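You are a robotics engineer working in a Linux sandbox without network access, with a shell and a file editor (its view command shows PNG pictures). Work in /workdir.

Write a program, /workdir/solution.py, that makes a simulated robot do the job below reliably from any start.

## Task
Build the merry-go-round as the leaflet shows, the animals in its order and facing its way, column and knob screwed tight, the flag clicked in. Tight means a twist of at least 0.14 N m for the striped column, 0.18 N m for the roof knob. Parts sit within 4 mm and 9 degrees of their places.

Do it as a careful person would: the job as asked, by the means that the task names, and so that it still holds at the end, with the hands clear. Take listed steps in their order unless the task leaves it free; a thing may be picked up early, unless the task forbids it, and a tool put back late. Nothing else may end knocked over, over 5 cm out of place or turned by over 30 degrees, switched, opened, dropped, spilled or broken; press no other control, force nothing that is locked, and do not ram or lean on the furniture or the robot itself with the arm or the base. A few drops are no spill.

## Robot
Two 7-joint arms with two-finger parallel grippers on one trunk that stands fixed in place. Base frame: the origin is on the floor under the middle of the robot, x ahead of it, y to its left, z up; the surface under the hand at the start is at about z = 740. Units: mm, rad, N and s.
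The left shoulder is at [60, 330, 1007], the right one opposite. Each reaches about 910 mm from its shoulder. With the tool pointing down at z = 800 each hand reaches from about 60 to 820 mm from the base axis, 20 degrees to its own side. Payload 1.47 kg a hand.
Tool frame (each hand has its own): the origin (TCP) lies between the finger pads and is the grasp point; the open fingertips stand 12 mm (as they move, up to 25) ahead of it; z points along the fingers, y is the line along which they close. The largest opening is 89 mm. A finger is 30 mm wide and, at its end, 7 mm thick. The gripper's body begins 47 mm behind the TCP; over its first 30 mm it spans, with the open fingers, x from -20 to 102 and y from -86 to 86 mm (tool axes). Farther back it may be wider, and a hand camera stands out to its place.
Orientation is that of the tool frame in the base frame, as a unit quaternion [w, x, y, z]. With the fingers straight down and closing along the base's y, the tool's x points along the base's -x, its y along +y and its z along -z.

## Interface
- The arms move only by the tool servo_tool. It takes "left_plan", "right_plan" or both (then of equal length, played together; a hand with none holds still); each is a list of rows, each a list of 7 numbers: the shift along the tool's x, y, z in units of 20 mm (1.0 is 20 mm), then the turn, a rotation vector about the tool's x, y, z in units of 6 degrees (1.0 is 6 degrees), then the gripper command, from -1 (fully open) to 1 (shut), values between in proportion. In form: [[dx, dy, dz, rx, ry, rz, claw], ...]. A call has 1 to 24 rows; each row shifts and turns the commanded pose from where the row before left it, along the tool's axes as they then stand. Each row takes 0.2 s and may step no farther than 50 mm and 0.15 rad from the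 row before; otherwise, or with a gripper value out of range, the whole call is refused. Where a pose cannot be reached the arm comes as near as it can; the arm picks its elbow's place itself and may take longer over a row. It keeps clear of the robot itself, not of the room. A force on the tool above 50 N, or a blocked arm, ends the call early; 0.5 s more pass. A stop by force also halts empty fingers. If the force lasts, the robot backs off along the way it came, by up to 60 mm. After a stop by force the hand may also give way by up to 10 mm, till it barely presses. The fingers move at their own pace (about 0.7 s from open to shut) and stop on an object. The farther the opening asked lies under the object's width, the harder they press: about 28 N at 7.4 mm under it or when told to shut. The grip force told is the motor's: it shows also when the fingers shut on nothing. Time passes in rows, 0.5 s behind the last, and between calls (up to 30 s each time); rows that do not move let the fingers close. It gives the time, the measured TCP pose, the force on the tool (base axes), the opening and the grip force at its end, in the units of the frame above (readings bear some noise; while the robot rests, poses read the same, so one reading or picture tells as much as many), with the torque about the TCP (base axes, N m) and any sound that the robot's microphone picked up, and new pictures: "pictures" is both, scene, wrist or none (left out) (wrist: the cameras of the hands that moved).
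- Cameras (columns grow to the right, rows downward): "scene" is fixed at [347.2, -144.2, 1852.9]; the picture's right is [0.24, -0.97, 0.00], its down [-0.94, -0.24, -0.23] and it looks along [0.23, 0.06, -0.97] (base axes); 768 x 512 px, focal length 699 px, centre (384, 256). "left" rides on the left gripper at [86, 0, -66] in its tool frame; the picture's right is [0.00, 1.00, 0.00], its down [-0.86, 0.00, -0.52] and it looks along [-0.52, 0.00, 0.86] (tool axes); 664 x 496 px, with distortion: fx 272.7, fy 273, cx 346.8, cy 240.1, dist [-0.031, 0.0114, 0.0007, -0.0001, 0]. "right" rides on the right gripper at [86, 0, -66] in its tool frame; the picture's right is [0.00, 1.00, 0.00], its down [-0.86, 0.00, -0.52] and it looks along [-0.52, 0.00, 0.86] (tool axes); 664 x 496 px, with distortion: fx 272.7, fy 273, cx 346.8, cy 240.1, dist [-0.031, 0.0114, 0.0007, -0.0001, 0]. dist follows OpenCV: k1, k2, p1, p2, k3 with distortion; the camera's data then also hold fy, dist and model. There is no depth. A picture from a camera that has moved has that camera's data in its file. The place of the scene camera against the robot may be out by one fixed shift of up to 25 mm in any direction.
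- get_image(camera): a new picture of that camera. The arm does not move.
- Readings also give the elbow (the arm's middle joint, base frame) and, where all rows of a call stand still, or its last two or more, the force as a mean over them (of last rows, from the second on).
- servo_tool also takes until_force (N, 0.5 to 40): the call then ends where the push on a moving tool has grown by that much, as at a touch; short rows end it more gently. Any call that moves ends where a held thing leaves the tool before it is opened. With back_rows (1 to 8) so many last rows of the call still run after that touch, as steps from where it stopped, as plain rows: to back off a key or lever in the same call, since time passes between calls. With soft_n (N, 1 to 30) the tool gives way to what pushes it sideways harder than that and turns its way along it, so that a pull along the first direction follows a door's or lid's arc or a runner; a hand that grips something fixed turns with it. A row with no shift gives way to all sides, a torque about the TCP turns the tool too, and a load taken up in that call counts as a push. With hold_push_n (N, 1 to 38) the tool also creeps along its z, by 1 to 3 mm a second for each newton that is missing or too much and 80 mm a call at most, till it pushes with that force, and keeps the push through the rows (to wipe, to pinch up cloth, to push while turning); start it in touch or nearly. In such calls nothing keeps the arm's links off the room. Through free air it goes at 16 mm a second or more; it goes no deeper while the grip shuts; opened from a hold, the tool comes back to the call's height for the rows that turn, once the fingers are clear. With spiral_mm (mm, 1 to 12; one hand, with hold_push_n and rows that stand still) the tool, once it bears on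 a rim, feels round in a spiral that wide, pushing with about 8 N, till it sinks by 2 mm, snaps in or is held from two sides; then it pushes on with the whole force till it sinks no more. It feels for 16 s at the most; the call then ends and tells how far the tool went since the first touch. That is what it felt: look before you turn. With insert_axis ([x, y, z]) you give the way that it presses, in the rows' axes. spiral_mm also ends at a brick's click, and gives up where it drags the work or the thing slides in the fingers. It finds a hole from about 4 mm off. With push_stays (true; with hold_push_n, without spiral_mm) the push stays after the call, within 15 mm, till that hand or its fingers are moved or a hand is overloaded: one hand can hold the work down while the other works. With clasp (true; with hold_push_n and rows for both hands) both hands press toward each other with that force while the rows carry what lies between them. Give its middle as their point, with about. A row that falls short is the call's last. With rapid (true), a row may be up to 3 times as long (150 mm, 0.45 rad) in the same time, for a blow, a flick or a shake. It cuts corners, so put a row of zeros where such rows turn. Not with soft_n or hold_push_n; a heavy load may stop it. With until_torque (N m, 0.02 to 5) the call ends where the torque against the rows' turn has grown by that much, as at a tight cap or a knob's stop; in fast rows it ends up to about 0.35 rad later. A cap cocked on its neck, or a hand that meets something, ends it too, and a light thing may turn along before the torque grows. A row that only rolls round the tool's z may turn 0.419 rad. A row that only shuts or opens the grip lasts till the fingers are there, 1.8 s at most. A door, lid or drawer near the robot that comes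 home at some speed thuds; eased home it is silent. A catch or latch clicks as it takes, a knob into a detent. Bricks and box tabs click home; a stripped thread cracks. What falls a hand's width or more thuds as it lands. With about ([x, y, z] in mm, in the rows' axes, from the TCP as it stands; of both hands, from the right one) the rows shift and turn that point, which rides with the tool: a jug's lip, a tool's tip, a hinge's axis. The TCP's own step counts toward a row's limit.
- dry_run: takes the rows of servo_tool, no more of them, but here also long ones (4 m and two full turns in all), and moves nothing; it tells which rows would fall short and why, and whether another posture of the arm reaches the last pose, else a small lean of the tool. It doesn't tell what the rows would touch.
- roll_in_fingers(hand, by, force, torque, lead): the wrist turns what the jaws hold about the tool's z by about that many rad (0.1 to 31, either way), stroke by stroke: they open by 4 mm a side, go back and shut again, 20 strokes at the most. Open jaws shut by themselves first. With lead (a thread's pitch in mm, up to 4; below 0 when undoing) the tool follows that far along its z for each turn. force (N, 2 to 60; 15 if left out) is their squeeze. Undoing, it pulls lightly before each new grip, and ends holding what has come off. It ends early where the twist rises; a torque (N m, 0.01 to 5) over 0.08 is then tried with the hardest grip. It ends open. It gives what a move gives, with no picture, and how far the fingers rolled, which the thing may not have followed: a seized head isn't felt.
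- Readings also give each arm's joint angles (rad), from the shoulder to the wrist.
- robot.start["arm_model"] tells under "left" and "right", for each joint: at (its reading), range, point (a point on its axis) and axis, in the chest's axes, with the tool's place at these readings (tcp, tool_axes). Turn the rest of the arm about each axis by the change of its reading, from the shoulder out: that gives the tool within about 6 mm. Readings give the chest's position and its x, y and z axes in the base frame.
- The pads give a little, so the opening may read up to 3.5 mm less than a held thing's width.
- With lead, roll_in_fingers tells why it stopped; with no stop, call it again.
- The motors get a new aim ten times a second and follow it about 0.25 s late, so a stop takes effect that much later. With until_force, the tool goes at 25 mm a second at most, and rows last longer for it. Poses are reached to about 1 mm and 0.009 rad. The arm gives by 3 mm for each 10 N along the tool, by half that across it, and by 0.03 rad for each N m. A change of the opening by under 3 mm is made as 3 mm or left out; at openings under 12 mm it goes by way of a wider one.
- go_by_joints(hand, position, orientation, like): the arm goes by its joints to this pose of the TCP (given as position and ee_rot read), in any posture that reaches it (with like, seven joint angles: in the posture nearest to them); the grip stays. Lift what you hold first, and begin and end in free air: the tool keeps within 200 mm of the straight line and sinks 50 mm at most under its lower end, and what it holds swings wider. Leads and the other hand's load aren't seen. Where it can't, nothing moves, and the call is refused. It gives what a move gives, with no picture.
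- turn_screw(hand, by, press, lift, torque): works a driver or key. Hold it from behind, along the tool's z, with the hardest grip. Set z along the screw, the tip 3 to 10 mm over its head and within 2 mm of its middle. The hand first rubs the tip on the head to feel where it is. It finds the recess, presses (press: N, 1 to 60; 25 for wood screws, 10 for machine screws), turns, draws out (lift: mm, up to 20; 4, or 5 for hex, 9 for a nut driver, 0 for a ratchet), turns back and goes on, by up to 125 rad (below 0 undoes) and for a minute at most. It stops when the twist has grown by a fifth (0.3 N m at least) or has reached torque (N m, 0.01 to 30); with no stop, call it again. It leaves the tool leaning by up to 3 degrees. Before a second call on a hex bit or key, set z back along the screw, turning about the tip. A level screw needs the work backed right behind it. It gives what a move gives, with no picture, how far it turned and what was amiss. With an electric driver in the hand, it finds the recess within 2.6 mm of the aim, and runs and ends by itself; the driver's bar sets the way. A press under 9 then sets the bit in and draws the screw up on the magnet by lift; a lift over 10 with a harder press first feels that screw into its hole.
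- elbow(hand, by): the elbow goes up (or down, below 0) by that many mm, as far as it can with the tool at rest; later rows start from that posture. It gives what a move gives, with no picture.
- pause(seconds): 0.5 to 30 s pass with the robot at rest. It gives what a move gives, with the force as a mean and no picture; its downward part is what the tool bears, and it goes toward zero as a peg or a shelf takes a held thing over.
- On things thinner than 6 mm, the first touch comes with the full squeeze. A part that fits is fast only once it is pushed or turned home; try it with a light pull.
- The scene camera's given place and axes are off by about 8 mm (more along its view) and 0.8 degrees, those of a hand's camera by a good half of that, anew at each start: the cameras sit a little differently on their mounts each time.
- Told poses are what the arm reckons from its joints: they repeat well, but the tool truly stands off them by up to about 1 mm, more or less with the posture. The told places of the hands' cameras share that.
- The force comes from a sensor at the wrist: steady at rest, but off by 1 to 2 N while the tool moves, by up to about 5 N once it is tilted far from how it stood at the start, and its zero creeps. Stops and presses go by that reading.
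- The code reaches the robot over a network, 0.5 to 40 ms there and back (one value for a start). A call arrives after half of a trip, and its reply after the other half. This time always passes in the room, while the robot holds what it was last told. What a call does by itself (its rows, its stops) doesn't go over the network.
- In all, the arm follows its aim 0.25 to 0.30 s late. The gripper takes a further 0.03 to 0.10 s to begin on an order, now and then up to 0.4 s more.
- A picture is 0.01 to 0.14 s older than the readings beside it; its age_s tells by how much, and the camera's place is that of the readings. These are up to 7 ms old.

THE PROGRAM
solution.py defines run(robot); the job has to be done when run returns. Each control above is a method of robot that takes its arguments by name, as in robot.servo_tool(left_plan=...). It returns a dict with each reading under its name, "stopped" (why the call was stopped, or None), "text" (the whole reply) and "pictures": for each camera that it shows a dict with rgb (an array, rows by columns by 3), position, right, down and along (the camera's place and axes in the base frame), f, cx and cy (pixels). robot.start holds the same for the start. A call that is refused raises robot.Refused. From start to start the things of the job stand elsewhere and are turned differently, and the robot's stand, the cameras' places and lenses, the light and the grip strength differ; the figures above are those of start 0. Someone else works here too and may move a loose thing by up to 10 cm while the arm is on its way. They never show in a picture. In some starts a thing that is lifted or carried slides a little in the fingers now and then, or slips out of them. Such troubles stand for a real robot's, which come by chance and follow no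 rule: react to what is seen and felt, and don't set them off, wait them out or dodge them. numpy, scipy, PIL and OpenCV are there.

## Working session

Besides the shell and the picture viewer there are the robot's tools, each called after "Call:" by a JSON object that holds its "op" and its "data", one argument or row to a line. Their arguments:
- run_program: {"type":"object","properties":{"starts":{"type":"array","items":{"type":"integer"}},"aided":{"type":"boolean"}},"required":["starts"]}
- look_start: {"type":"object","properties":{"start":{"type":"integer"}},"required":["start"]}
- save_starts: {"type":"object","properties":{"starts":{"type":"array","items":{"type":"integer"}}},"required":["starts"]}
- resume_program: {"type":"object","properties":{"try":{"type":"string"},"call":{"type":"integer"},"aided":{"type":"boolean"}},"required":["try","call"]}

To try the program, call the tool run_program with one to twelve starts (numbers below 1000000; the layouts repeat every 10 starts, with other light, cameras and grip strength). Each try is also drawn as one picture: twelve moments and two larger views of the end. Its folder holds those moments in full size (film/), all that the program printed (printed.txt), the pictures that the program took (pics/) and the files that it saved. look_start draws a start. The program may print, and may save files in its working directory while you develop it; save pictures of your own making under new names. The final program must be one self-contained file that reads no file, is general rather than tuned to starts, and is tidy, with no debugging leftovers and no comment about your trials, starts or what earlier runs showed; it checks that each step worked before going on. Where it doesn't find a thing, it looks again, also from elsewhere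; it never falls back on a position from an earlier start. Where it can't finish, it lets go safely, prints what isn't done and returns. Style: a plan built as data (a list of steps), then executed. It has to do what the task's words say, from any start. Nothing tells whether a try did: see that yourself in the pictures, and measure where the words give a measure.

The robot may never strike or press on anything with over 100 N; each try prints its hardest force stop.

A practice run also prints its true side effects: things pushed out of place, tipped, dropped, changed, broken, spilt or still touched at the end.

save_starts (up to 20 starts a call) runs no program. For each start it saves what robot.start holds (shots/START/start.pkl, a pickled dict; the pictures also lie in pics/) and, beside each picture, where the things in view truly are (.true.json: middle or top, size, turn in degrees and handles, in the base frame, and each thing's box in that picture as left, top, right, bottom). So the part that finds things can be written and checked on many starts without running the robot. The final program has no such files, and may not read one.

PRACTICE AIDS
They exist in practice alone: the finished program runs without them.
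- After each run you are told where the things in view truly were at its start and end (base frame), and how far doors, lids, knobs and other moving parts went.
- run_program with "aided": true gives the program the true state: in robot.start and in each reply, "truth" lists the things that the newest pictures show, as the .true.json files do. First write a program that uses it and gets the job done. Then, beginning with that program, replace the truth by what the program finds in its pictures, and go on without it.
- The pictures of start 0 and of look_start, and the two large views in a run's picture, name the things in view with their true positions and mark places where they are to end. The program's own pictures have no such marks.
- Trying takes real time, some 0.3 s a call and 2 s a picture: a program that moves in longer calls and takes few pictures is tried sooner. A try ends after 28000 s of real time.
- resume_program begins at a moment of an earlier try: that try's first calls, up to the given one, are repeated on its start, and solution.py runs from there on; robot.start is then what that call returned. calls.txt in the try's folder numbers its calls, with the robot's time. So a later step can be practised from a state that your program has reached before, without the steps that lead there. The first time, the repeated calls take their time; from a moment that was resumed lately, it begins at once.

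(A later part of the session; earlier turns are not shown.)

Call:
{"op": "run_program", "data": {
  "starts": [170,171,172,173,174,175,176,177,178,179],
  "aided": true
}}

```text
start 170: the program ran to its end; ended at 1786 s after 876 calls; force stops 0; side effects: none; picture: runs/052_start170/film.png
truly, at the start (base frame, mm): merry-go-round base middle [553.0, -40.0, 783.0], turned -96.0 degrees; bearing ring middle [435.0, -475.0, 744.0], turned 82.0 degrees; round platform middle [399.0, 209.0, 756.0], turned -96.0 degrees; square pole middle [723.0, 213.0, 805.0], turned -89.0 degrees; wooden pony middle [611.0, 254.0, 773.0], turned -140.0 degrees; square pole middle [723.0, 158.0, 805.0], turned -89.0 degrees; wooden elephant middle [816.0, 430.0, 770.0], turned -61.0 degrees; square pole middle [724.0, 103.0, 805.0], turned -89.0 degrees; wooden rabbit middle [768.0, 279.0, 774.0], turned 164.0 degrees; square pole middle [724.0, 48.0, 805.0], turned -89.0 degrees; wooden lion middle [438.0, 352.0, 768.0], turned -11.0 degrees; striped roof middle [441.0, -286.0, 763.0], turned 84.0 degrees; crown ring middle [626.0, -467.0, 744.0], turned 79.0 degrees; striped column middle [681.0, -269.0, 756.0], turned 53.0 degrees; roof knob middle [753.0, -132.0, 753.0], turned -80.0 degrees; peg flag middle [625.0, 109.0, 745.0], turned -18.0 degrees
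truly, at the end (base frame, mm): merry-go-round base middle [553.0, -40.0, 783.0], turned -99.0 degrees; round platform middle [552.0, -40.0, 796.0], turned -93.0 degrees; wooden pony middle [486.0, -35.0, 842.0], turned -94.0 degrees; square pole middle [549.0, -106.0, 840.0], turned 87.0 degrees; wooden elephant middle [553.0, -106.0, 839.0], turned -3.0 degrees; wooden rabbit middle [619.0, -44.0, 843.0], turned 87.0 degrees; striped roof middle [553.0, -40.0, 928.0], turned 100.0 degrees; crown ring middle [553.0, -40.0, 955.0], turned 170.0 degrees; striped column middle [553.0, -40.0, 891.0], turned -62.0 degrees; roof knob middle [553.0, -40.0, 971.0], turned -177.0 degrees; peg flag middle [563.0, -48.0, 1004.0], turned -38.0 degrees
Dropped: the knob slipped out of the fingers
Dropped: the flag slipped out of the fingers
Dropped: the flag slipped out of the fingers
the merry-go-round is built

start 171: the program ran to its end; ended at 1740 s after 838 calls; force stops 0; side effects: none; picture: runs/052_start171/film.png
truly, at the start (base frame, mm): merry-go-round base middle [612.0, -51.0, 783.0], turned -90.0 degrees; bearing ring middle [731.0, -269.0, 744.0], turned -15.0 degrees; round platform middle [522.0, 197.0, 756.0], turned -34.0 degrees; square pole middle [762.0, 308.0, 805.0], turned -92.0 degrees; wooden pony middle [584.0, 383.0, 773.0], turned -177.0 degrees; square pole middle [760.0, 253.0, 805.0], turned -92.0 degrees; wooden elephant middle [461.0, 434.0, 770.0], turned -97.0 degrees; square pole middle [758.0, 198.0, 805.0], turned -92.0 degrees; wooden rabbit middle [689.0, 448.0, 774.0], turned 65.0 degrees; square pole middle [756.0, 143.0, 805.0], turned -92.0 degrees; wooden lion middle [471.0, 517.0, 768.0],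 turned 12.0 degrees; striped roof middle [575.0, -270.0, 763.0], turned -90.0 degrees; crown ring middle [493.0, -465.0, 744.0], turned -113.0 degrees; striped column middle [829.0, -334.0, 756.0], turned -112.0 degrees; roof knob middle [345.0, -158.0, 753.0], turned -177.0 degrees; peg flag middle [446.0, -97.0, 745.0], turned -78.0 degrees
truly, at the end (base frame, mm): merry-go-round base middle [611.0, -51.0, 783.0], turned -93.0 degrees; round platform middle [611.0, -51.0, 796.0], turned -64.0 degrees; square pole middle [552.0, -80.0, 840.0], turned -64.0 degrees; wooden elephant middle [578.0, 7.0, 839.0], turned -154.0 degrees; wooden rabbit middle [552.0, -80.0, 843.0], turned -64.0 degrees; square pole middle [640.0, -110.0, 840.0], turned -64.0 degrees; wooden lion middle [642.0, -110.0, 837.0], turned 26.0 degrees; striped roof middle [611.0, -51.0, 928.0], turned -72.0 degrees; crown ring middle [611.0, -50.0, 955.0], turned -85.0 degrees; striped column middle [611.0, -51.0, 891.0], turned 114.0 degrees; roof knob middle [611.0, -51.0, 971.0], turned -68.0 degrees; peg flag middle [604.0, -40.0, 1004.0], turned 123.0 degrees
Dropped: the column slipped out of the fingers
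Dropped: the pole slipped out of the fingers
Dropped: the knob slipped out of the fingers
the merry-go-round is built

start 172: the program ran to its end; ended at 1937 s after 1090 calls; force stops 0; side effects: none; picture: runs/052_start172/film.png
truly, at the start (base frame, mm): merry-go-round base middle [590.0, -30.0, 783.0], turned -90.0 degrees; bearing ring middle [397.0, -479.0, 744.0], turned -77.0 degrees; round platform middle [441.0, 199.0, 756.0], turned 76.0 degrees; square pole middle [737.0, 344.0, 805.0], turned -86.0 degrees; wooden pony middle [339.0, 419.0, 773.0], turned 170.0 degrees; square pole middle [741.0, 290.0, 805.0], turned -86.0 degrees; wooden elephant middle [455.0, 372.0, 770.0], turned -151.0 degrees; square pole middle [745.0, 235.0, 805.0], turned -86.0 degrees; wooden rabbit middle [624.0, 416.0, 774.0], turned -179.0 degrees; square pole middle [748.0, 180.0, 805.0], turned -86.0 degrees; wooden lion middle [642.0, 118.0, 768.0], turned -161.0 degrees; striped roof middle [455.0, -274.0, 763.0], turned -113.0 degrees; crown ring middle [496.0, -504.0, 744.0], turned -100.0 degrees; striped column middle [720.0, -510.0, 756.0], turned 16.0 degrees; roof knob middle [758.0, -280.0, 753.0], turned 30.0 degrees; peg flag middle [610.0, -253.0, 745.0], turned -82.0 degrees
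truly, at the end (base frame, mm): merry-go-round base middle [590.0, -29.0, 783.0], turned -127.0 degrees; round platform middle [590.0, -29.0, 796.0], turned -72.0 degrees; square pole middle [570.0, 34.0, 840.0], turned 108.0 degrees; wooden pony middle [527.0, -49.0, 842.0], turned -72.0 degrees; square pole middle [610.0, -92.0, 840.0], turned 108.0 degrees; wooden elephant middle [614.0, -91.0, 839.0], turned 18.0 degrees; wooden rabbit middle [653.0, -10.0, 843.0], turned 107.0 degrees; square pole middle [527.0, -49.0, 840.0], turned -72.0 degrees; wooden lion middle [569.0, 33.0, 837.0], turned -162.0 degrees; striped roof middle [590.0, -28.0, 928.0], turned -101.0 degrees; crown ring middle [589.0, -29.0, 955.0], turned -43.0 degrees; striped column middle [590.0, -29.0, 891.0], turned -100.0 degrees; roof knob middle [590.0, -29.0, 971.0], turned 53.0 degrees; peg flag middle [577.0, -33.0, 1004.0], turned -160.0 degrees
Dropped: the pole slipped out of the fingers
Dropped: the elephant slipped out of the fingers
Trouble: the left hand cannot get clear
Dropped: the flag slipped out of the fingers
the merry-go-round is built

start 173: the program ran to its end; ended at 386 s after 222 calls; force stops 0; side effects: none; picture: runs/052_start173/film.png
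truly, at the start (base frame, mm): merry-go-round base middle [588.0, -67.0, 783.0], turned -87.0 degrees; bearing ring middle [631.0, -487.0, 744.0], turned 123.0 degrees; round platform middle [558.0, 169.0, 756.0], turned 88.0 degrees; square pole middle [735.0, 260.0, 805.0], turned -90.0 degrees; wooden pony middle [368.0, 246.0, 773.0], turned -116.0 degrees; square pole middle [735.0, 205.0, 805.0], turned -90.0 degrees; wooden elephant middle [333.0, 335.0, 770.0], turned -3.0 degrees; square pole middle [735.0, 150.0, 805.0], turned -90.0 degrees; wooden rabbit middle [797.0, 339.0, 774.0], turned -94.0 degrees; square pole middle [735.0, 95.0, 805.0], turned -90.0 degrees; wooden lion middle [603.0, 361.0, 768.0], turned -39.0 degrees; striped roof middle [596.0, -323.0, 763.0], turned -87.0 degrees; crown ring middle [589.0, -580.0, 744.0], turned 97.0 degrees; striped column middle [442.0, -221.0, 756.0], turned -83.0 degrees; roof knob middle [759.0, -222.0, 753.0], turned 41.0 degrees; peg flag middle [433.0, -76.0, 745.0], turned -55.0 degrees
truly, at the end (base frame, mm): merry-go-round base middle [588.0, -67.0, 783.0], turned -87.0 degrees; bearing ring middle [588.0, -67.0, 776.0], turned 171.0 degrees; round platform middle [558.0, 169.0, 756.0], turned 88.0 degrees; square pole middle [735.0, 260.0, 805.0], turned -90.0 degrees; wooden pony middle [368.0, 246.0, 773.0], turned -116.0 degrees; square pole middle [735.0, 205.0, 805.0], turned -90.0 degrees; wooden elephant middle [333.0, 335.0, 770.0], turned -3.0 degrees; square pole middle [735.0, 150.0, 805.0], turned -90.0 degrees; wooden rabbit middle [797.0, 339.0, 774.0], turned -94.0 degrees; square pole middle [735.0, 95.0, 805.0], turned -90.0 degrees; wooden lion middle [603.0, 361.0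, 768.0], turned -39.0 degrees; striped roof middle [596.0, -323.0, 763.0], turned -87.0 degrees; crown ring middle [589.0, -580.0, 744.0], turned 97.0 degrees; striped column middle [442.0, -221.0, 756.0], turned -83.0 degrees; roof knob middle [759.0, -222.0, 753.0], turned 41.0 degrees; peg flag middle [433.0, -76.0, 745.0], turned -55.0 degrees
Moved: the bearing ring has slid, and hangs from the fingers
IndexError: list index out of range
IndexError: list index out of range
IndexError: list index out of range
IndexError: list index out of range
IndexError: list index out of range
IndexError: list index out of range
not done: bearing ring, platform, column, pole, pole, pole, pole, pony, elephant, rabbit, lion, roof, crown ring, knob, flag

start 174: the program ran to its end; ended at 2073 s after 959 calls; force stops 0; side effects: none; picture: runs/052_start174/film.png
truly, at the start (base frame, mm): merry-go-round base middle [554.0, -33.0, 783.0], turned -85.0 degrees; bearing ring middle [523.0, -451.0, 744.0], turned 54.0 degrees; round platform middle [579.0, 196.0, 756.0], turned 2.0 degrees; square pole middle [741.0, 353.0, 805.0], turned -95.0 degrees; wooden pony middle [474.0, 394.0, 773.0], turned -57.0 degrees; square pole middle [736.0, 299.0, 805.0], turned -95.0 degrees; wooden elephant middle [403.0, 268.0, 770.0], turned 116.0 degrees; square pole middle [732.0, 244.0, 805.0], turned -95.0 degrees; wooden rabbit middle [380.0, 416.0, 774.0], turned -67.0 degrees; square pole middle [727.0, 189.0, 805.0], turned -95.0 degrees; wooden lion middle [623.0, 472.0, 768.0], turned -136.0 degrees; striped roof middle [516.0, -269.0, 763.0], turned -85.0 degrees; crown ring middle [644.0, -510.0, 744.0], turned -20.0 degrees; striped column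 middle [695.0, -129.0, 756.0], turned -89.0 degrees; roof knob middle [712.0, -341.0, 753.0], turned -92.0 degrees; peg flag middle [742.0, -212.0, 745.0], turned 108.0 degrees
truly, at the end (base frame, mm): merry-go-round base middle [555.0, -32.0, 783.0], turned -89.0 degrees; round platform middle [555.0, -32.0, 796.0], turned -105.0 degrees; square pole middle [572.0, 32.0, 840.0], turned -105.0 degrees; wooden pony middle [491.0, -15.0, 842.0], turned -106.0 degrees; wooden elephant middle [541.0, -96.0, 839.0], turned -15.0 degrees; wooden rabbit middle [618.0, -49.0, 843.0], turned 75.0 degrees; square pole middle [537.0, -95.0, 840.0], turned 165.0 degrees; wooden lion middle [571.0, 33.0, 837.0], turned 165.0 degrees; striped roof middle [555.0, -32.0, 928.0], turned -133.0 degrees; crown ring middle [554.0, -32.0, 955.0], turned 56.0 degrees; striped column middle [555.0, -32.0, 891.0], turned 115.0 degrees; roof knob middle [555.0, -32.0, 972.0], turned -59.0 degrees; peg flag middle [544.0, -39.0, 1004.0], turned -145.0 degrees
Dropped: the pole slipped out of the fingers
Dropped: the roof slipped out of the fingers
Dropped: the flag slipped out of the fingers
the merry-go-round is built

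start 175: the program ran to its end; ended at 2302 s after 1137 calls; force stops 0; side effects: none; picture: runs/052_start175/film.png
truly, at the start (base frame, mm): merry-go-round base middle [590.0, -30.0, 783.0], turned -90.0 degrees; bearing ring middle [354.0, -335.0, 744.0], turned -97.0 degrees; round platform middle [570.0, 187.0, 756.0], turned -3.0 degrees; square pole middle [752.0, 299.0, 805.0], turned -92.0 degrees; wooden pony middle [378.0, 306.0, 773.0], turned -96.0 degrees; square pole middle [750.0, 244.0, 805.0], turned -92.0 degrees; wooden elephant middle [572.0, 476.0, 770.0], turned 58.0 degrees; square pole middle [749.0, 189.0, 805.0], turned -92.0 degrees; wooden rabbit middle [580.0, 374.0, 774.0], turned 179.0 degrees; square pole middle [747.0, 134.0, 805.0], turned -92.0 degrees; wooden lion middle [717.0, 412.0, 768.0], turned 101.0 degrees; striped roof middle [599.0, -286.0, 763.0], turned -100.0 degrees; crown ring middle [429.0, -85.0, 744.0], turned 70.0 degrees; striped column middle [411.0, -396.0, 756.0], turned 120.0 degrees; roof knob middle [728.0, -430.0, 753.0], turned 78.0 degrees; peg flag middle [771.0, -238.0, 745.0], turned 157.0 degrees
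truly, at the end (base frame, mm): merry-go-round base middle [590.0, -30.0, 783.0], turned -93.0 degrees; round platform middle [590.0, -30.0, 796.0], turned -167.0 degrees; square pole middle [575.0, 35.0, 840.0], turned 103.0 degrees; wooden pony middle [605.0, -94.0, 842.0], turned 13.0 degrees; square pole middle [526.0, -45.0, 840.0], turned 103.0 degrees; wooden elephant middle [654.0, -10.0, 839.0], turned 103.0 degrees; wooden rabbit middle [576.0, 35.0, 843.0], turned -167.0 degrees; square pole middle [605.0, -94.0, 840.0], turned 103.0 degrees; wooden lion middle [526.0, -46.0, 837.0], turned -76.0 degrees; striped roof middle [590.0, -30.0, 928.0], turned -44.0 degrees; crown ring middle [590.0, -30.0, 955.0], turned 8.0 degrees; striped column middle [590.0, -30.0, 891.0], turned -82.0 degrees; roof knob middle [590.0, -30.0, 971.0], turned 43.0 degrees; peg flag middle [602.0, -25.0, 1004.0], turned 23.0 degrees
Dropped: the pole slipped out of the fingers
Trouble: the fingers did not get hold of the pole
Dropped: the lion slipped out of the fingers
Dropped: the knob slipped out of the fingers
Trouble: the right hand cannot get clear
Trouble: the right hand cannot get clear
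Trouble: the right hand cannot get clear
Trouble: the right hand cannot get clear
Trouble: the right hand cannot get clear
Trouble: the right hand cannot get clear
Trouble: the right hand cannot get clear
Trouble: the right hand cannot get clear
the merry-go-round is built

start 176: the program ran to its end; ended at 1891 s after 886 calls; force stops 0; side effects: none; picture: runs/052_start176/film.png
truly, at the start (base frame, mm): merry-go-round base middle [517.0, -13.0, 783.0], turned 0.0 degrees; bearing ring middle [800.0, -312.0, 744.0], turned -166.0 degrees; round platform middle [419.0, 234.0, 756.0], turned 68.0 degrees; square pole middle [736.0, 231.0, 805.0], turned -87.0 degrees; wooden pony middle [480.0, 455.0, 773.0], turned 100.0 degrees; square pole middle [740.0, 176.0, 805.0], turned -87.0 degrees; wooden elephant middle [560.0, 418.0, 770.0], turned -122.0 degrees; square pole middle [743.0, 121.0, 805.0], turned -87.0 degrees; wooden rabbit middle [665.0, 144.0, 774.0], turned 108.0 degrees; square pole middle [746.0, 66.0, 805.0], turned -87.0 degrees; wooden lion middle [716.0, 326.0, 768.0], turned -29.0 degrees; striped roof middle [550.0, -263.0, 763.0], turned -110.0 degrees; crown ring middle [380.0, -336.0, 744.0], turned 64.0 degrees; striped column middle [827.0, -462.0, 756.0], turned 10.0 degrees; roof knob middle [713.0, -238.0, 753.0], turned 169.0 degrees; peg flag middle [744.0, -133.0, 745.0], turned -40.0 degrees
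truly, at the end (base frame, mm): merry-go-round base middle [517.0, -14.0, 783.0], turned -13.0 degrees; round platform middle [517.0, -14.0, 796.0], turned 41.0 degrees; square pole middle [561.0, -63.0, 840.0], turned -139.0 degrees; wooden pony middle [561.0, -63.0, 842.0], turned 42.0 degrees; square pole middle [567.0, 30.0, 840.0], turned -139.0 degrees; wooden elephant middle [564.0, 33.0, 839.0], turned 132.0 degrees; square pole middle [468.0, -57.0, 840.0], turned 41.0 degrees; wooden rabbit middle [474.0, 36.0, 843.0], turned -139.0 degrees; square pole middle [474.0, 36.0, 840.0], turned -139.0 degrees; wooden lion middle [468.0, -58.0, 837.0], turned -49.0 degrees; striped roof middle [517.0, -14.0, 928.0], turned -91.0 degrees; crown ring middle [517.0, -14.0, 955.0], turned 43.0 degrees; striped column middle [517.0, -14.0, 891.0], turned 109.0 degrees; roof knob middle [517.0, -14.0, 972.0], turned -157.0 degrees; peg flag middle [505.0, -19.0, 1004.0], turned -158.0 degrees
Dropped: the column slipped out of the fingers
Dropped: the pole slipped out of the fingers
Dropped: the pole slipped out of the fingers
Dropped: the flag slipped out of the fingers
the merry-go-round is built

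start 177: the program ran to its end; ended at 1992 s after 941 calls; force stops 0; side effects: none; picture: runs/052_start177/film.png
truly, at the start (base frame, mm): merry-go-round base middle [623.0, -166.0, 783.0], turned -98.0 degrees; bearing ring middle [714.0, -581.0, 744.0], turned 17.0 degrees; round platform middle [482.0, 76.0, 756.0], turned 171.0 degrees; square pole middle [746.0, 219.0, 805.0], turned -98.0 degrees; wooden pony middle [824.0, 214.0, 773.0], turned 69.0 degrees; square pole middle [738.0, 164.0, 805.0], turned -98.0 degrees; wooden elephant middle [637.0, 323.0, 770.0], turned -20.0 degrees; square pole middle [731.0, 110.0, 805.0], turned -98.0 degrees; wooden rabbit middle [486.0, 386.0, 774.0], turned -135.0 degrees; square pole middle [723.0, 55.0, 805.0], turned -98.0 degrees; wooden lion middle [405.0, 242.0, 768.0], turned -119.0 degrees; striped roof middle [424.0, -479.0, 763.0], turned 169.0 degrees; crown ring middle [830.0, -412.0, 744.0], turned -84.0 degrees; striped column middle [638.0, -449.0, 756.0], turned -94.0 degrees; roof knob middle [401.0, -231.0, 753.0], turned 14.0 degrees; peg flag middle [673.0, 160.0, 745.0], turned 123.0 degrees
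truly, at the end (base frame, mm): merry-go-round base middle [623.0, -166.0, 783.0], turned -101.0 degrees; round platform middle [623.0, -165.0, 796.0], turned 7.0 degrees; square pole middle [631.0, -231.0, 840.0], turned 97.0 degrees; wooden elephant middle [558.0, -178.0, 839.0], turned -83.0 degrees; wooden rabbit middle [631.0, -231.0, 843.0], turned 7.0 degrees; square pole middle [557.0, -174.0, 840.0], turned 97.0 degrees; striped roof middle [623.0, -165.0, 928.0], turned 166.0 degrees; crown ring middle [623.0, -165.0, 955.0], turned -68.0 degrees; roof knob middle [623.0, -166.0, 971.0], turned 95.0 degrees; peg flag middle [633.0, -157.0, 1004.0], turned 41.0 degrees
Dropped: the pole slipped out of the fingers
Dropped: the pony slipped out of the fingers
Dropped: the knob slipped out of the fingers
the merry-go-round is built

start 178: the program ran to its end; ended at 1770 s after 846 calls; force stops 0; side effects: none; picture: runs/052_start178/film.png
truly, at the start (base frame, mm): merry-go-round base middle [580.0, -52.0, 783.0], turned 93.0 degrees; bearing ring middle [755.0, -482.0, 744.0], turned 51.0 degrees; round platform middle [599.0, 216.0, 756.0], turned -83.0 degrees; square pole middle [753.0, 359.0, 805.0], turned -92.0 degrees; wooden pony middle [517.0, 407.0, 773.0], turned 148.0 degrees; square pole middle [751.0, 304.0, 805.0], turned -92.0 degrees; wooden elephant middle [359.0, 178.0, 770.0], turned 129.0 degrees; square pole middle [749.0, 249.0, 805.0], turned -92.0 degrees; wooden rabbit middle [604.0, 418.0, 774.0], turned -123.0 degrees; square pole middle [747.0, 194.0, 805.0], turned -92.0 degrees; wooden lion middle [774.0, 472.0, 768.0], turned 111.0 degrees; striped roof middle [555.0, -290.0, 763.0],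 turned -91.0 degrees; crown ring middle [573.0, -452.0, 744.0], turned 40.0 degrees; striped column middle [394.0, -428.0, 756.0], turned 4.0 degrees; roof knob middle [747.0, -206.0, 753.0], turned -67.0 degrees; peg flag middle [728.0, -66.0, 745.0], turned 162.0 degrees
truly, at the end (base frame, mm): merry-go-round base middle [580.0, -52.0, 783.0], turned 93.0 degrees; round platform middle [580.0, -52.0, 796.0], turned 99.0 degrees; square pole middle [569.0, 13.0, 840.0], turned 100.0 degrees; wooden pony middle [514.0, -62.0, 842.0], turned -81.0 degrees; square pole middle [590.0, -117.0, 840.0], turned 9.0 degrees; wooden elephant middle [594.0, -116.0, 839.0], turned 9.0 degrees; square pole middle [645.0, -41.0, 840.0], turned 100.0 degrees; wooden rabbit middle [644.0, -42.0, 843.0], turned 100.0 degrees; square pole middle [514.0, -62.0, 840.0], turned -171.0 degrees; wooden lion middle [568.0, 13.0, 837.0], turned -170.0 degrees; striped roof middle [580.0, -52.0, 928.0], turned -74.0 degrees; crown ring middle [580.0, -52.0, 955.0], turned 57.0 degrees; striped column middle [580.0, -52.0, 891.0], turned -70.0 degrees; roof knob middle [580.0, -52.0, 972.0], turned -111.0 degrees; peg flag middle [592.0, -48.0, 1004.0], turned 20.0 degrees
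Dropped: the flag slipped out of the fingers
Dropped: the pole slipped out of the fingers
Dropped: the pole slipped out of the fingers
the merry-go-round is built

start 179: the program ran to its end; ended at 1757 s after 1026 calls; force stops 0; side effects: none; picture: runs/052_start179/film.png
truly, at the start (base frame, mm): merry-go-round base middle [530.0, 76.0, 783.0], turned -71.0 degrees; bearing ring middle [748.0, -104.0, 744.0], turned 43.0 degrees; round platform middle [448.0, 370.0, 756.0], turned -98.0 degrees; square pole middle [765.0, 415.0, 805.0], turned -91.0 degrees; wooden pony middle [816.0, 547.0, 773.0], turned -159.0 degrees; square pole middle [764.0, 360.0, 805.0], turned -91.0 degrees; wooden elephant middle [667.0, 456.0, 770.0], turned 7.0 degrees; square pole middle [763.0, 305.0, 805.0], turned -91.0 degrees; wooden rabbit middle [514.0, 581.0, 774.0], turned 19.0 degrees; square pole middle [762.0, 250.0, 805.0], turned -91.0 degrees; wooden lion middle [398.0, 548.0, 768.0], turned 61.0 degrees; striped roof middle [539.0, -305.0, 763.0], turned -78.0 degrees; crown ring middle [742.0, -423.0, 744.0], turned -91.0 degrees; striped column middle [730.0, 70.0, 756.0], turned -110.0 degrees; roof knob middle [531.0, -114.0, 753.0], turned -163.0 degrees; peg flag middle [650.0, 321.0, 745.0], turned 158.0 degrees
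truly, at the end (base frame, mm): merry-go-round base middle [530.0, 77.0, 783.0], turned -86.0 degrees; round platform middle [530.0, 76.0, 796.0], turned 100.0 degrees; square pole middle [465.0, 65.0, 840.0], turned 98.0 degrees; wooden pony middle [519.0, 141.0, 842.0], turned -171.0 degrees; square pole middle [541.0, 11.0, 840.0], turned 99.0 degrees; wooden elephant middle [466.0, 61.0, 839.0], turned -82.0 degrees; square pole middle [595.0, 87.0, 840.0], turned 99.0 degrees; wooden rabbit middle [540.0, 11.0, 843.0], turned 9.0 degrees; square pole middle [519.0, 141.0, 840.0], turned -170.0 degrees; wooden lion middle [595.0, 89.0, 837.0], turned 99.0 degrees; striped roof middle [584.0, -177.0, 777.0], turned -68.0 degrees; crown ring middle [742.0, -423.0, 744.0], turned -91.0 degrees; striped column middle [530.0, 77.0, 891.0], turned -133.0 degrees; roof knob middle [532.0, -102.0, 754.0], turned -164.0 degrees; peg flag middle [649.0, 320.0, 745.0], turned 162.0 degrees
Dropped: the pole slipped out of the fingers
Trouble: the pole does not go in
Dropped: the roof slipped out of the fingers
Trouble: the right hand was stopped on its way
Trouble: the left hand was stopped on its way
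Trouble: the right hand was stopped on its way
Trouble: the left hand was stopped on its way
Trouble: the right hand was stopped on its way
Trouble: the left hand was stopped on its way
not done: roof, crown ring, knob, flag
```

```bash
cd /workdir && cp solution_048.py solution.py; awk '$1>=95 || $1 !~ /^[0-9]+$/' runs/052_start173/log.txt | grep -v -E 'dry|elbow|look_round' | cut -c1-200 | head -70
```

```text
  97 discover [10] -> None ([], [])
  97 discover [10] -> None ([], [])
  97 mount [-4.6  0.   2.6] [ 0.1 -0.1 -0.3]
  97 mount [ 2.3 -0.6 -9.6] [-0.4  0.1 -0.5]
  97 clear_site
  97 == step 0 bearing ring t=146.9 cpu=33 pics=20
  97 arrange [72] bearing ring -> 1.3 R (48, 340, 0, 0, 0) site(base,None) spin 0 
  97 pick R bearing ring (48, 340, 0, 0, 0)
 102  relocate v102 bearing ring -> True bearing ring off [ 0.3  0.6 -0.2] yaw -0 tilt 0/0.0
 104  relocate v104 bearing ring -> True bearing ring off [ 0.2  0.8 -0.2] yaw -0 tilt 0/0.0
 108 line_up R site(base,None)
 109  track_load v109 -> (0.25,0.00) bearing ring off [ 0.9 -0.3 -0.2] yaw -0 tilt 0/0.0
 109  lookout v109 site(base,None) -> [567 -73 875]z[  0   0 -10]x[9 3 0] 
 113  track_load v113 -> (0.55,0.00) bearing ring off [ 0.9  0.5 -0.4] yaw -0 tilt 0/0.3
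 113  track_toy v113 -> True base off [0.3 0.9 0.3] yaw -0 tilt 0/0.1
 113  track_upright v113 base -> 0.83 base off [0.3 1.  0.3] yaw -0 tilt 0/0.1
 119  track_toy v119 9.00 -> True base off [0.3 1.  0.3] yaw -0 tilt 0/0.1
 119  track_load v119 -> (0.16,0.00) bearing ring off [-0.   0.8 -0.2] yaw -0 tilt 0/0.3
 119 enter R site(base,None) bearing ring
 123  sink R site(base,None) 35 -> True h 33.1 F [-0.2 -0.3  0.1]
 123 lower R site(base,None)
 124   servo r [588.5 -65.9 805.9] F [ 0.4 -0.4  0.5] gap 18.0 stopped in row 10 (right hand): the held thing left the tool
 124   !! Moved the bearing ring has slid, and hangs from the fingers
 124 recover
 124  let_down R
 128 seek bearing ring
 139  discover [3] -> None ([('bearing ring', [([588.0, -67.0, 776.0], 0)])], [])
 139  discover [0] -> None ([('bearing ring', [([588.0, -67.0, 776.0], 0)])], [])
 154  discover [5] -> None ([('bearing ring', [([588.0, -67.0, 776.0], 0)])], [])
 154  discover [0] -> None ([('bearing ring', [([588.0, -67.0, 776.0], 0)])], [])
 180  discover [5] -> None ([('bearing ring', [([588.0, -67.0, 776.0], 0)])], [])
 180  discover [0] -> None ([('bearing ring', [([588.0, -67.0, 776.0], 0)])], [])
 203  discover [4] -> None ([], [('bearing ring off [ 1.1  0.5 -0.8] yaw -0 tilt 0/178.9', array([589., -66., 775.]))])
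 216  discover [3] -> None ([('bearing ring', [([588.0, -67.0, 776.0], 0)])], [])
 216  track_toy v207 9.00 -> True base off [0.3 1.  0.3] yaw -0 tilt 0/0.1
 216 arrange [0] bearing ring -> inf None None None spin 0 
 216 make_handy bearing ring inf
 216 !! Error Traceback (most recent call last):
  File "solution.py", line 2700, in attempt
    try: _attempt(self, job)
         ~~~~~~~~^^^^^^^^^^^
  File "solution.py", line 2530, in attempt
    (job.arm, job.part), job.fast, job.checked = self.fit(job.step), False, False
                                                 ~~~~~~~~^^^^^^^^^^
  File "solution.py", line 2390, in fit
    choice = self.fetch(step)
  File "solution.py", line 2190, in fetch
    if choice.cost > bearable and self.make_handy((self.table.strays + parts)[0], choice.cost):
                                  ~~~~~~~~~~~~~~~^^^^^^^^^^^^^^^^^^^^^^^^^^^^^^^^^^^^^^^^^^^^^
  File "solution.py", line 2637, in g
    r = f(self, *a, **k)
  File "solution.py", line 2349, in make_handy
    part.pose = self.best_side(part)
                ~~~~~~~~~~~~~~^^^^^^
  File "solution.py", line 2312, in best_side
    spots = [spot for side in (1, -1) for spot in self.stopovers(part, part.resting(part.kind.falls[0]), side)]
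                                                                                    ~~~~~~~~~~~~~~~^^^
IndexError: list index out of range

 216 recover
 216 arrange [0] bearing ring -> inf None None None spin 0 
 216 make_handy bearing ring inf
 216 !! Error Traceback (most recent call last):
  File "solution.py", line 2700, in attempt
    try: _attempt(self, job)
         ~~~~~~~~^^^^^^^^^^^
  File "solution.py", line 2530, in attempt
    (job.arm, job.part), job.fast, job.checked = self.fit(job.step), False, False
                                                 ~~~~~~~~^^^^^^^^^^
  File "solution.py", line 2390, in fit
```

```bash
cd /workdir && grep -n -A75 'practice drop roof' runs/052_start179/log.txt | cut -d- -f2- | grep -v -E 'dry|elbow|look_round|track_toy' | cut -c1-230 | head -50
```

```text
181.2  996.3]
 914  servo r [ 574.1 -180.9 1032.3] F [ 0.1 -0.1 -0.4] gap 47.9 heard: thud
 915  travel failed R [ 574 -181 1032]z[  1   0 -10]x[10  1  1] [ 530   77 1050]z[  0   0 -10]x[9 3 0] [-0.6  0.2  0.9  1.7 -0.2  1.2  0.3] the roof slipped out of the fingers
 915  !! Dropped the roof slipped out of the fingers
 915 recover
 915 seek roof
 931  discover [3] -> None ([], [('roof off [ -2.6   5.1 -35.2] yaw -0 tilt 9/171.3', array([ 579., -168.,  742.]))])
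 943  discover [3] -> None ([], [('roof off [ -2.6   4.8 -34.7] yaw -0 tilt 9/170.7', array([ 579., -168.,  742.]))])
 943 arrange [0] roof -> inf None None None spin 0 
 943 make_handy roof inf
 943  relay roof [  0   0 740]z[ 0  0 10]x[10  0  0] inf
 943  relay roof [ 581 -171  764]z[ -1   1 -10]x[-5  8  2] inf [  0   0 740]z[ 0  0 10]x[10  0  0]
 943  relay roof [  0   0 773]z[-3  0  9]x[9 0 3] inf [  0   0 740]z[ 0  0 10]x[10  0  0]
 943  relay roof [  0   0 785]z[  0   0 -10]x[-10   0   0] inf [  0   0 740]z[ 0  0 10]x[10  0  0]
 943  make_room roof
 943   relay knob [ 531 -115  740]z[ 0  0 10]x[8 5 0] inf
 943  haul roof
 943   drag R roof ('press',) [ -24.3 -117.5    0. ]
 954    relocate v954 roof -> True roof off [ -2.7   4.9 -35.2] yaw 0 tilt 9/170.7
 956    relocate v956 roof -> True roof off [ -2.7   4.8 -35.4] yaw -0 tilt 9/170.8
 957    servo r [ 580.8 -168.6  826.4] F [ 0.   0.2 -0.1] gap 0.0 stopped in row 3 (right hand): touch
 957    !! Trouble the right hand was stopped on its way
 957 recover
 957 arrange [0] roof -> inf None None None spin 0 
 957 make_handy roof inf
 957  relay roof [  0   0 740]z[ 0  0 10]x[10  0  0] inf
 957  relay roof [ 581 -171  764]z[ -1   1 -10]x[-5  9  2] inf [  0   0 740]z[ 0  0 10]x[10  0  0]
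 957  relay roof [  0   0 773]z[-3  0  9]x[9 0 3] inf [  0   0 740]z[ 0  0 10]x[10  0  0]
 957  relay roof [  0   0 785]z[  0   0 -10]x[-10   0   0] inf [  0   0 740]z[ 0  0 10]x[10  0  0]
 957  make_room roof
 957   relay knob [ 531 -115  740]z[ 0  0 10]x[8 5 0] inf
 957  haul roof
 957   drag L roof ('press',) [-80.8 -88.7   0. ]
 959    servo r [ 379.8 -401.5 1100.9] F [ 0.7  0.4 -2. ] gap 0.0 
 966    relocate v966 roof -> True roof off [ -2.8   4.7 -35.2] yaw 0 tilt 9/170.9
 968    relocate v968 roof -> True roof off [ -2.6   4.  -34.8] yaw -0 tilt 9/171.0
 969    servo l [ 581.5 -160.1  826.9] F [ 0.4  1.1 -0.4] gap 0.0 stopped in row 3 (left hand): touch
 969    !! Trouble the left hand was stopped on its way
 969 recover
 969 arrange [0] roof -> inf None None None spin 0 
 969 make_handy roof inf
 969  relay roof [  0   0 740]z[ 0  0 10]x[10  0  0] inf
 969  relay roof [ 581 -172  764]z[ -1   1 -10]x[-5  9  2] inf [  0   0 740]z[ 0  0 10]x[10  0  0]
 969  relay roof [  0   0 773]z[-3  0  9]x[9 0 3] inf [  0   0 740]z[ 0  0 10]x[10  0  0]
 969  relay roof [  0   0 785]z[  0   0 -10]x[-10   0   0] inf [  0   0 740]z[ 0  0 10]x[10  0  0]
 969  make_room roof
 969   relay knob [ 531 -115  740]z[ 0  0 10]x[8 5 0] inf
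 969  haul roof
 969   drag R roof ('press',) [ -31.3 -115.9    0. ]
 971    servo l [ 444.5  379.3 1084.2] F [ 1.2  0.9 -1.8] gap 0.0 
```

```bash
cd /workdir && sed -n 1,74p dev/40_arm.py; for r in 175 172; do grep -n -B14 -A3 'cannot get clear' runs/052_start$r/log.txt | sed -E 's/^[0-9]+[-:]//' | grep -v -E 'look_round|track_toy|discover' | cut -c1-250 | head -50; done
```

```text
# ---------------------------------------------------------------------------------------------------- the arms

class Trouble(Exception):
    """A step did not work out; it may be tried again."""


class Dropped(Trouble):
    """A part has left the fingers."""


class Moved(Trouble):
    """A thing is no longer where it was."""


def hand_rotation(facing, tilt=0.0, toward=0.0):
    """The hand pointing down with its camera on the side `facing`, then tilted to point along the heading `toward`."""
    return rot(np.cross(level(toward), Z) * tilt) @ np.c_[level(facing), np.cross(level(facing), Z), -Z]


class Kinematics:
    """One arm's geometry, used to tell which poses it takes with ease and to sweep it from one to the next."""

    LOW = np.array([-2.9, -1.7, -1.5, 0.68, -2.2, -1.5, -2.85])
    HIGH = np.array([2.9, 1.7, 1.5, 2.9, 2.2, 2.7, 2.85])

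    def __init__(self, start, side):
        model, chest = start['arm_model'][side], pose(start['chest position'], np.transpose(start['chest axes']))
        self.at = np.array(model['at'])
        self.points, self.axes = apply(chest, model['point']), unit(np.array(model['axis']) @ chest[:3, :3].T)
        self.tool = chest @ pose(model['tcp'], Rotation.from_matrix(np.transpose(model['tool_axes'])).as_matrix())
        self.shoulder = self.points[0]

    def forward(self, q):
        """Tool poses, and the joints' places and axes, for rows of joint angles."""
        T, points, axes = np.tile(np.eye(4), (len(q), 1, 1)), [], []
        for k in range(7):
            axes.append(T[:, :3, :3] @ self.axes[k])
            points.append(T[:, :3, :3] @ self.points[k] + T[:, :3, 3])
            T[:, :3, :3] = T[:, :3, :3] @ Rotation.from_rotvec(np.outer(q[:, k] - self.at[k], self.axes[k])).as_matrix()
            T[:, :3, 3] = points[-1] - T[:, :3, :3] @ self.points[k]
        return T @ self.tool, np.stack(points, 1), np.stack(axes, 1)

    def solve(self, poses):
        """Joint angles with the elbow up for each pose, and the strain they mean (inf where it is out of reach)."""
        poses = np.array(poses)
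        wrist = poses[:, :3, 3] - 247 * poses[:, :3, 2] - self.shoulder
        q = np.tile([0, 0.2, 0, 1.4, 0, 0.8, 0], (len(poses), 1))
        q[:, 0] = np.arctan2(wrist[:, 1], wrist[:, 0]) * np.sign(self.axes[0, 2])
        pull = 1e-4 * np.array([0, 0, 3, 0, 1, 0, 0])
        for damping in np.geomspace(0.1, 2e-4, 22):
            T, points, axes = self.forward(q)
            turn = Rotation.from_matrix(poses[:, :3, :3] @ T[:, :3, :3].transpose(0, 2, 1)).as_rotvec()
            error = np.c_[(poses[:, :3, 3] - T[:, :3, 3]) / 200, turn]
            J = np.concatenate([np.cross(axes, T[:, None, :3, 3] - points) / 200, axes], 2)
            step = np.linalg.solve(J @ J.transpose(0, 2, 1) + np.diag(pull + damping),
                                   J @ error[..., None] - (pull * q)[..., None])[..., 0]
            q += step / np.maximum(1, np.abs(step).max(1, keepdims=True) / 0.6)
            q[:, :6], q[:, 6] = np.clip(q[:, :6], self.LOW[:6], self.HIGH[:6]), wrap(q[:, 6])
        strain = ((q[:, 6] / 2.6) ** 4 + (q[:, 4] / 1.6) ** 4 + q[:, 2] ** 2 + ((q[:, 3] - 1.8) / 1.1) ** 6
                  + (np.maximum(-q[:, 5] - 0.9, 0) / 0.6) ** 2 + np.clip(0.5 - q[:, 5], 0, 0.7))
        to_other_shoulder = np.linalg.norm(points[:, 5:, :2] - self.shoulder[:2] * (1, -1), axis=2).min(1)
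        reached = (np.linalg.norm(error, axis=1) < 0.004) & (np.abs(q[:, 6]) < self.HIGH[6]) & (to_other_shoulder > 255)
        return q, np.where(reached, strain, np.inf)

    def sweep(self, A, B, qa, qb):
        """Poses from A to B along which the joints turn evenly."""
        shares = np.linspace(0, 1, 3 + int(np.abs(qb - qa).max() / 0.11))
        poses = self.forward(qa + np.outer(shares, qb - qa))[0]
        first, last = inv(poses[0]) @ A, inv(poses[-1]) @ B
        return [T @ blend(first, last, share) for T, share in zip(poses[1:], shares[1:])]


def line(A, B, step=40.0):
    """Poses in a straight line from A (left out) to B."""
 925   elbow r 250 [-2.8 -0.5  2.9  2.   1.8  0.7 -2.3]
 927 arrange [18] knob -> inf None None None spin 0 
 927 make_handy knob inf
 927  relay knob [  0   0 740]z[ 0  0 10]x[10  0  0] inf
 927   pick R knob (29, 260, -15, 0, 0)
 932    elbow r 94 [-2.8 -1.   3.   0.7  0.4  1.3  2. ]
 935    relocate v935 knob -> True knob off [ 0.6  1.3 -0.2] yaw -0 tilt 0/0.0
 937    relocate v937 knob -> True knob off [ 0.5  1.  -0. ] yaw 0 tilt 0/0.0
 941   set_down R site(None,None)
 941    line_up R site(None,None)
 942     track_load v942 -> (0.29,0.00) knob off [-0.4  0.4  0.4] yaw -0 tilt 0/0.0
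 942     unwind R
 942      !! Trouble the right hand cannot get clear
 942     travel failed R [758 -58 797]z[  1   2 -10]x[-3 -9 -3] [ 373 -179  796]z[ -3   0 -10]x[10 -2 -3] [-2.6 -1.2  2.5  0.8  0.9  1.2  1.9] the right hand cannot get clear
 942 recover
 942  put_back R
 942   set_down R site(None,None)
 942    line_up R site(None,None)
 943     track_load v943 -> (0.22,0.00) knob off [-0.4  0.6  0.3] yaw -0 tilt 0/0.0
 943     unwind R
 943      !! Trouble the right hand cannot get clear
 943     travel failed R [758 -58 797]z[  1   2 -10]x[-3 -9 -3] [374 116 796]z[ -2  -1 -10]x[ 8  6 -3] [-2.6 -1.2  2.5  0.8  0.9  1.2  1.9] the right hand cannot get clear
 943   set_down R site(None,None)
 943    line_up R site(None,None)
 944     track_load v944 -> (0.15,0.00) knob off [-0.4  0.7  0.2] yaw 0 tilt 0/0.0
 944     unwind R
 944      !! Trouble the right hand cannot get clear
 944     travel failed R [758 -58 797]z[  1   2 -10]x[-3 -9 -3] [379 114 796]z[  0  -3 -10]x[ 2 10 -3] [-2.6 -1.2  2.5  0.8  0.9  1.2  1.9] the right hand cannot get clear
 944   set_down R site(None,None)
 944    line_up R site(None,None)
 945     track_load v945 -> (0.17,0.00) knob off [-0.4  0.8  0.1] yaw -0 tilt 0/0.0
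 945     unwind R
 945      !! Trouble the right hand cannot get clear
 945     travel failed R [758 -58 797]z[  1   2 -10]x[-3 -9 -3] [374 121 796]z[ -3   0 -10]x[10 -2 -3] [-2.6 -1.2  2.5  0.8  0.9  1.2  1.9] the right hand cannot get clear
 945  let_down R
 950 seek knob
--
 974   elbow r 173 [-0.2  0.5  0.3  2.   1.7  0.5 -2.3]
 975   elbow r 250 [-0.2  0.5  0.3  2.   1.7  0.5 -2.3]
 977 arrange [18] knob -> inf None None None spin 0 
 977 make_handy knob inf
 977  relay knob [  0   0 740]z[ 0  0 10]x[10  0  0] inf
 977   pick R knob (29, 80, 15, 0, 0)
 982    relocate v982 knob -> True knob off [ 0.  -0.3 -0.2] yaw -0 tilt 0/0.0
 984    relocate v984 knob -> True knob off [-0.1 -0.2 -0.2] yaw -0 tilt 0/0.0
 988   set_down R site(None,None)
 988    line_up R site(None,None)
 989     track_load v989 -> (0.44,0.00) knob off [ 0.3 -0.2 -0.4] yaw 0 tilt 0/0.3
 989     unwind R
 989      !! Trouble the right hand cannot get clear
 624 arrange [72] rabbit -> 3.1 L (20, 180, 36, 0, 0) site(pole,2) spin 0 
 624 pick L rabbit (20, 180, 36, 0, 0)
 628  elbow r 250 [-0.4 -0.6 -0.4  2.4  0.8  1.5 -1.8]
 629  elbow r 94 [-0.4 -0.6 -0.4  2.4  0.8  1.5 -1.8]
 636  relocate v636 rabbit -> True rabbit off [ 0.1 -0.5 -0.7] yaw -0 tilt 0/0.1
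 638  relocate v638 rabbit -> True rabbit off [ 0.4 -0.9  0. ] yaw 0 tilt 0/0.0
 642 line_up L site(pole,2)
 643  track_load v643 -> (0.66,0.00) rabbit off [ 0.2 -0.9  0.9] yaw 0 tilt 0/0.4
 643  lookout v643 site(pole,2) -> [665  51 911]z[ 2 -6 -8]x[ 3 -8  6] 
 646  servo l [650.4 150.3 878.7] F [0.7 0.7 1.7] gap 19.9 left hand out of reach, approached as far as the arm can: row 1 (row 1: joint 7 at its end (1 is at the shoulder); short by 15.0 mm and 0.052 rad)
 647  dry left hand would fall short: row 1, 2 (row 1: joint 7 at its end (1 is at the shoulder); short by 17.0 mm and 0.0 rad; another posture of the arm reaches the last pose)
 651  unwind L
 652   go_by l [ 641.8  135.  1109.3] F [0.6 0.3 1.3] gap 19.9 
 653   go_by l [ 711.3   99.8 1145. ] F [1.1 0.9 2.4] gap 19.9 
 669   !! Trouble the left hand cannot get clear
 669  travel failed L [ 711  100 1145]z[ 9 -3 -4]x[ 1 -7  7] [665  51 911]z[ 2 -6 -8]x[ 3 -8  6] [-0.4  0.7  1.4  1.5  1.5 -0.7 -2.7] the left hand cannot get clear
 669 line_up L site(pole,2)
 670  ?? SLID rabbit [-5.8  0.9  7.1] down is [-0.7  0.6  0.4] tilt 44
 670  track_load v670 -> (8.10,0.00) rabbit off [-0.7 -1.3  1.7] yaw 1 tilt 44/42.7
--
 749  dry left hand would fall short: row 5, 6, 7, 8, 9, 10, 11, 12, 13, 14, 15, 19, 20, 21 (row 5: joint 7 at its end (1 is at the shoulder); short by 4.0 mm and 0.07 rad; another posture of the arm reaches th
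 750  dry left hand would fall short: row 5, 6, 7, 8, 9, 10, 11, 12, 13, 14, 15, 21 (row 5: joint 7 at its end (1 is at the shoulder); short by 3.0 mm and 0.035 rad; another posture of the arm reaches the last 
 751  dry left hand would fall short: row 5, 6, 7, 8, 9, 10, 11, 12, 13, 14, 15, 19, 20, 21 (row 5: joint 7 at its end (1 is at the shoulder); short by 4.0 mm and 0.07 rad; another posture of the arm reaches th
 752  dry left hand would fall short: row 6, 7, 8, 9, 10, 11, 12, 13, 14, 15, 21 (row 6: joint 7 at its end (1 is at the shoulder); short by 5.0 mm and 0.07 rad; another posture of the arm reaches the last pose
 753  dry left hand would fall short: row 5, 6, 7, 8, 9, 10, 11, 12, 13, 14, 15, 19, 20, 21 (row 5: joint 7 at its end (1 is at the shoulder); short by 4.0 mm and 0.07 rad; another posture of the arm reaches th
 754  dry left hand would fall short: row 5, 6, 7, 8, 9, 10, 11, 12, 13, 14, 15, 19, 20, 21 (row 5: joint 7 at its end (1 is at the shoulder); short by 7.0 mm and 0.07 rad; another posture of the arm reaches th
 755  dry left hand would fall short: row 4, 5, 6, 7, 8, 9, 10, 11 (row 4: joint 7 at its end (1 is at the shoulder); short by 5.0 mm and 0.07 rad; another posture of the arm reaches the last pose)
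 756  dry left hand would fall short: row 4, 5, 6, 7, 8, 9, 10, 11 (row 4: joint 7 at its end (1 is at the shoulder); short by 5.0 mm and 0.105 rad; another posture of the arm reaches the last pose)
 757  dry left hand would fall short: row 4, 5, 6, 7, 8, 9, 10, 11 (row 4: joint 7 at its end (1 is at the shoulder); short by 5.0 mm and 0.052 rad; another posture of the arm reaches the last pose)
 758  dry left hand would fall short: row 4, 5, 6, 7, 8, 9, 10, 11 (row 4: joint 7 at its end (1 is at the shoulder); short by 9.0 mm and 0.087 rad; another posture of the arm reaches the last pose)
 759  dry left hand would fall short: row 5, 6, 7, 8, 9, 10, 11 (row 5: joint 7 at its end (1 is at the shoulder); short by 5.0 mm and 0.017 rad; another posture of the arm reaches the last pose)
 760  dry left hand would fall short: row 4, 5, 6, 7, 8, 9, 10, 11 (row 4: joint 7 at its end (1 is at the shoulder); short by 5.0 mm and 0.017 rad; another posture of the arm reaches the last pose)
 761  dry left hand would fall short: row 5, 6, 7, 8, 9, 10, 11 (row 5: joint 7 at its end (1 is at the shoulder); short by 27.0 mm and 0.087 rad; another posture of the arm reaches the last pose)
 765  unwind L
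 781   !! Trouble the left hand cannot get clear
 781  travel failed L [ 711  100 1145]z[ 9 -3 -4]x[ 1 -7  7] [665  51 911]z[ 2 -6 -8]x[ 3 -8  6] [-0.4  0.7  1.4  1.5  1.5 -0.7 -2.7] the left hand cannot get clear
 781 recover
 781  put_back L
 781   set_down L site(None,None)
```

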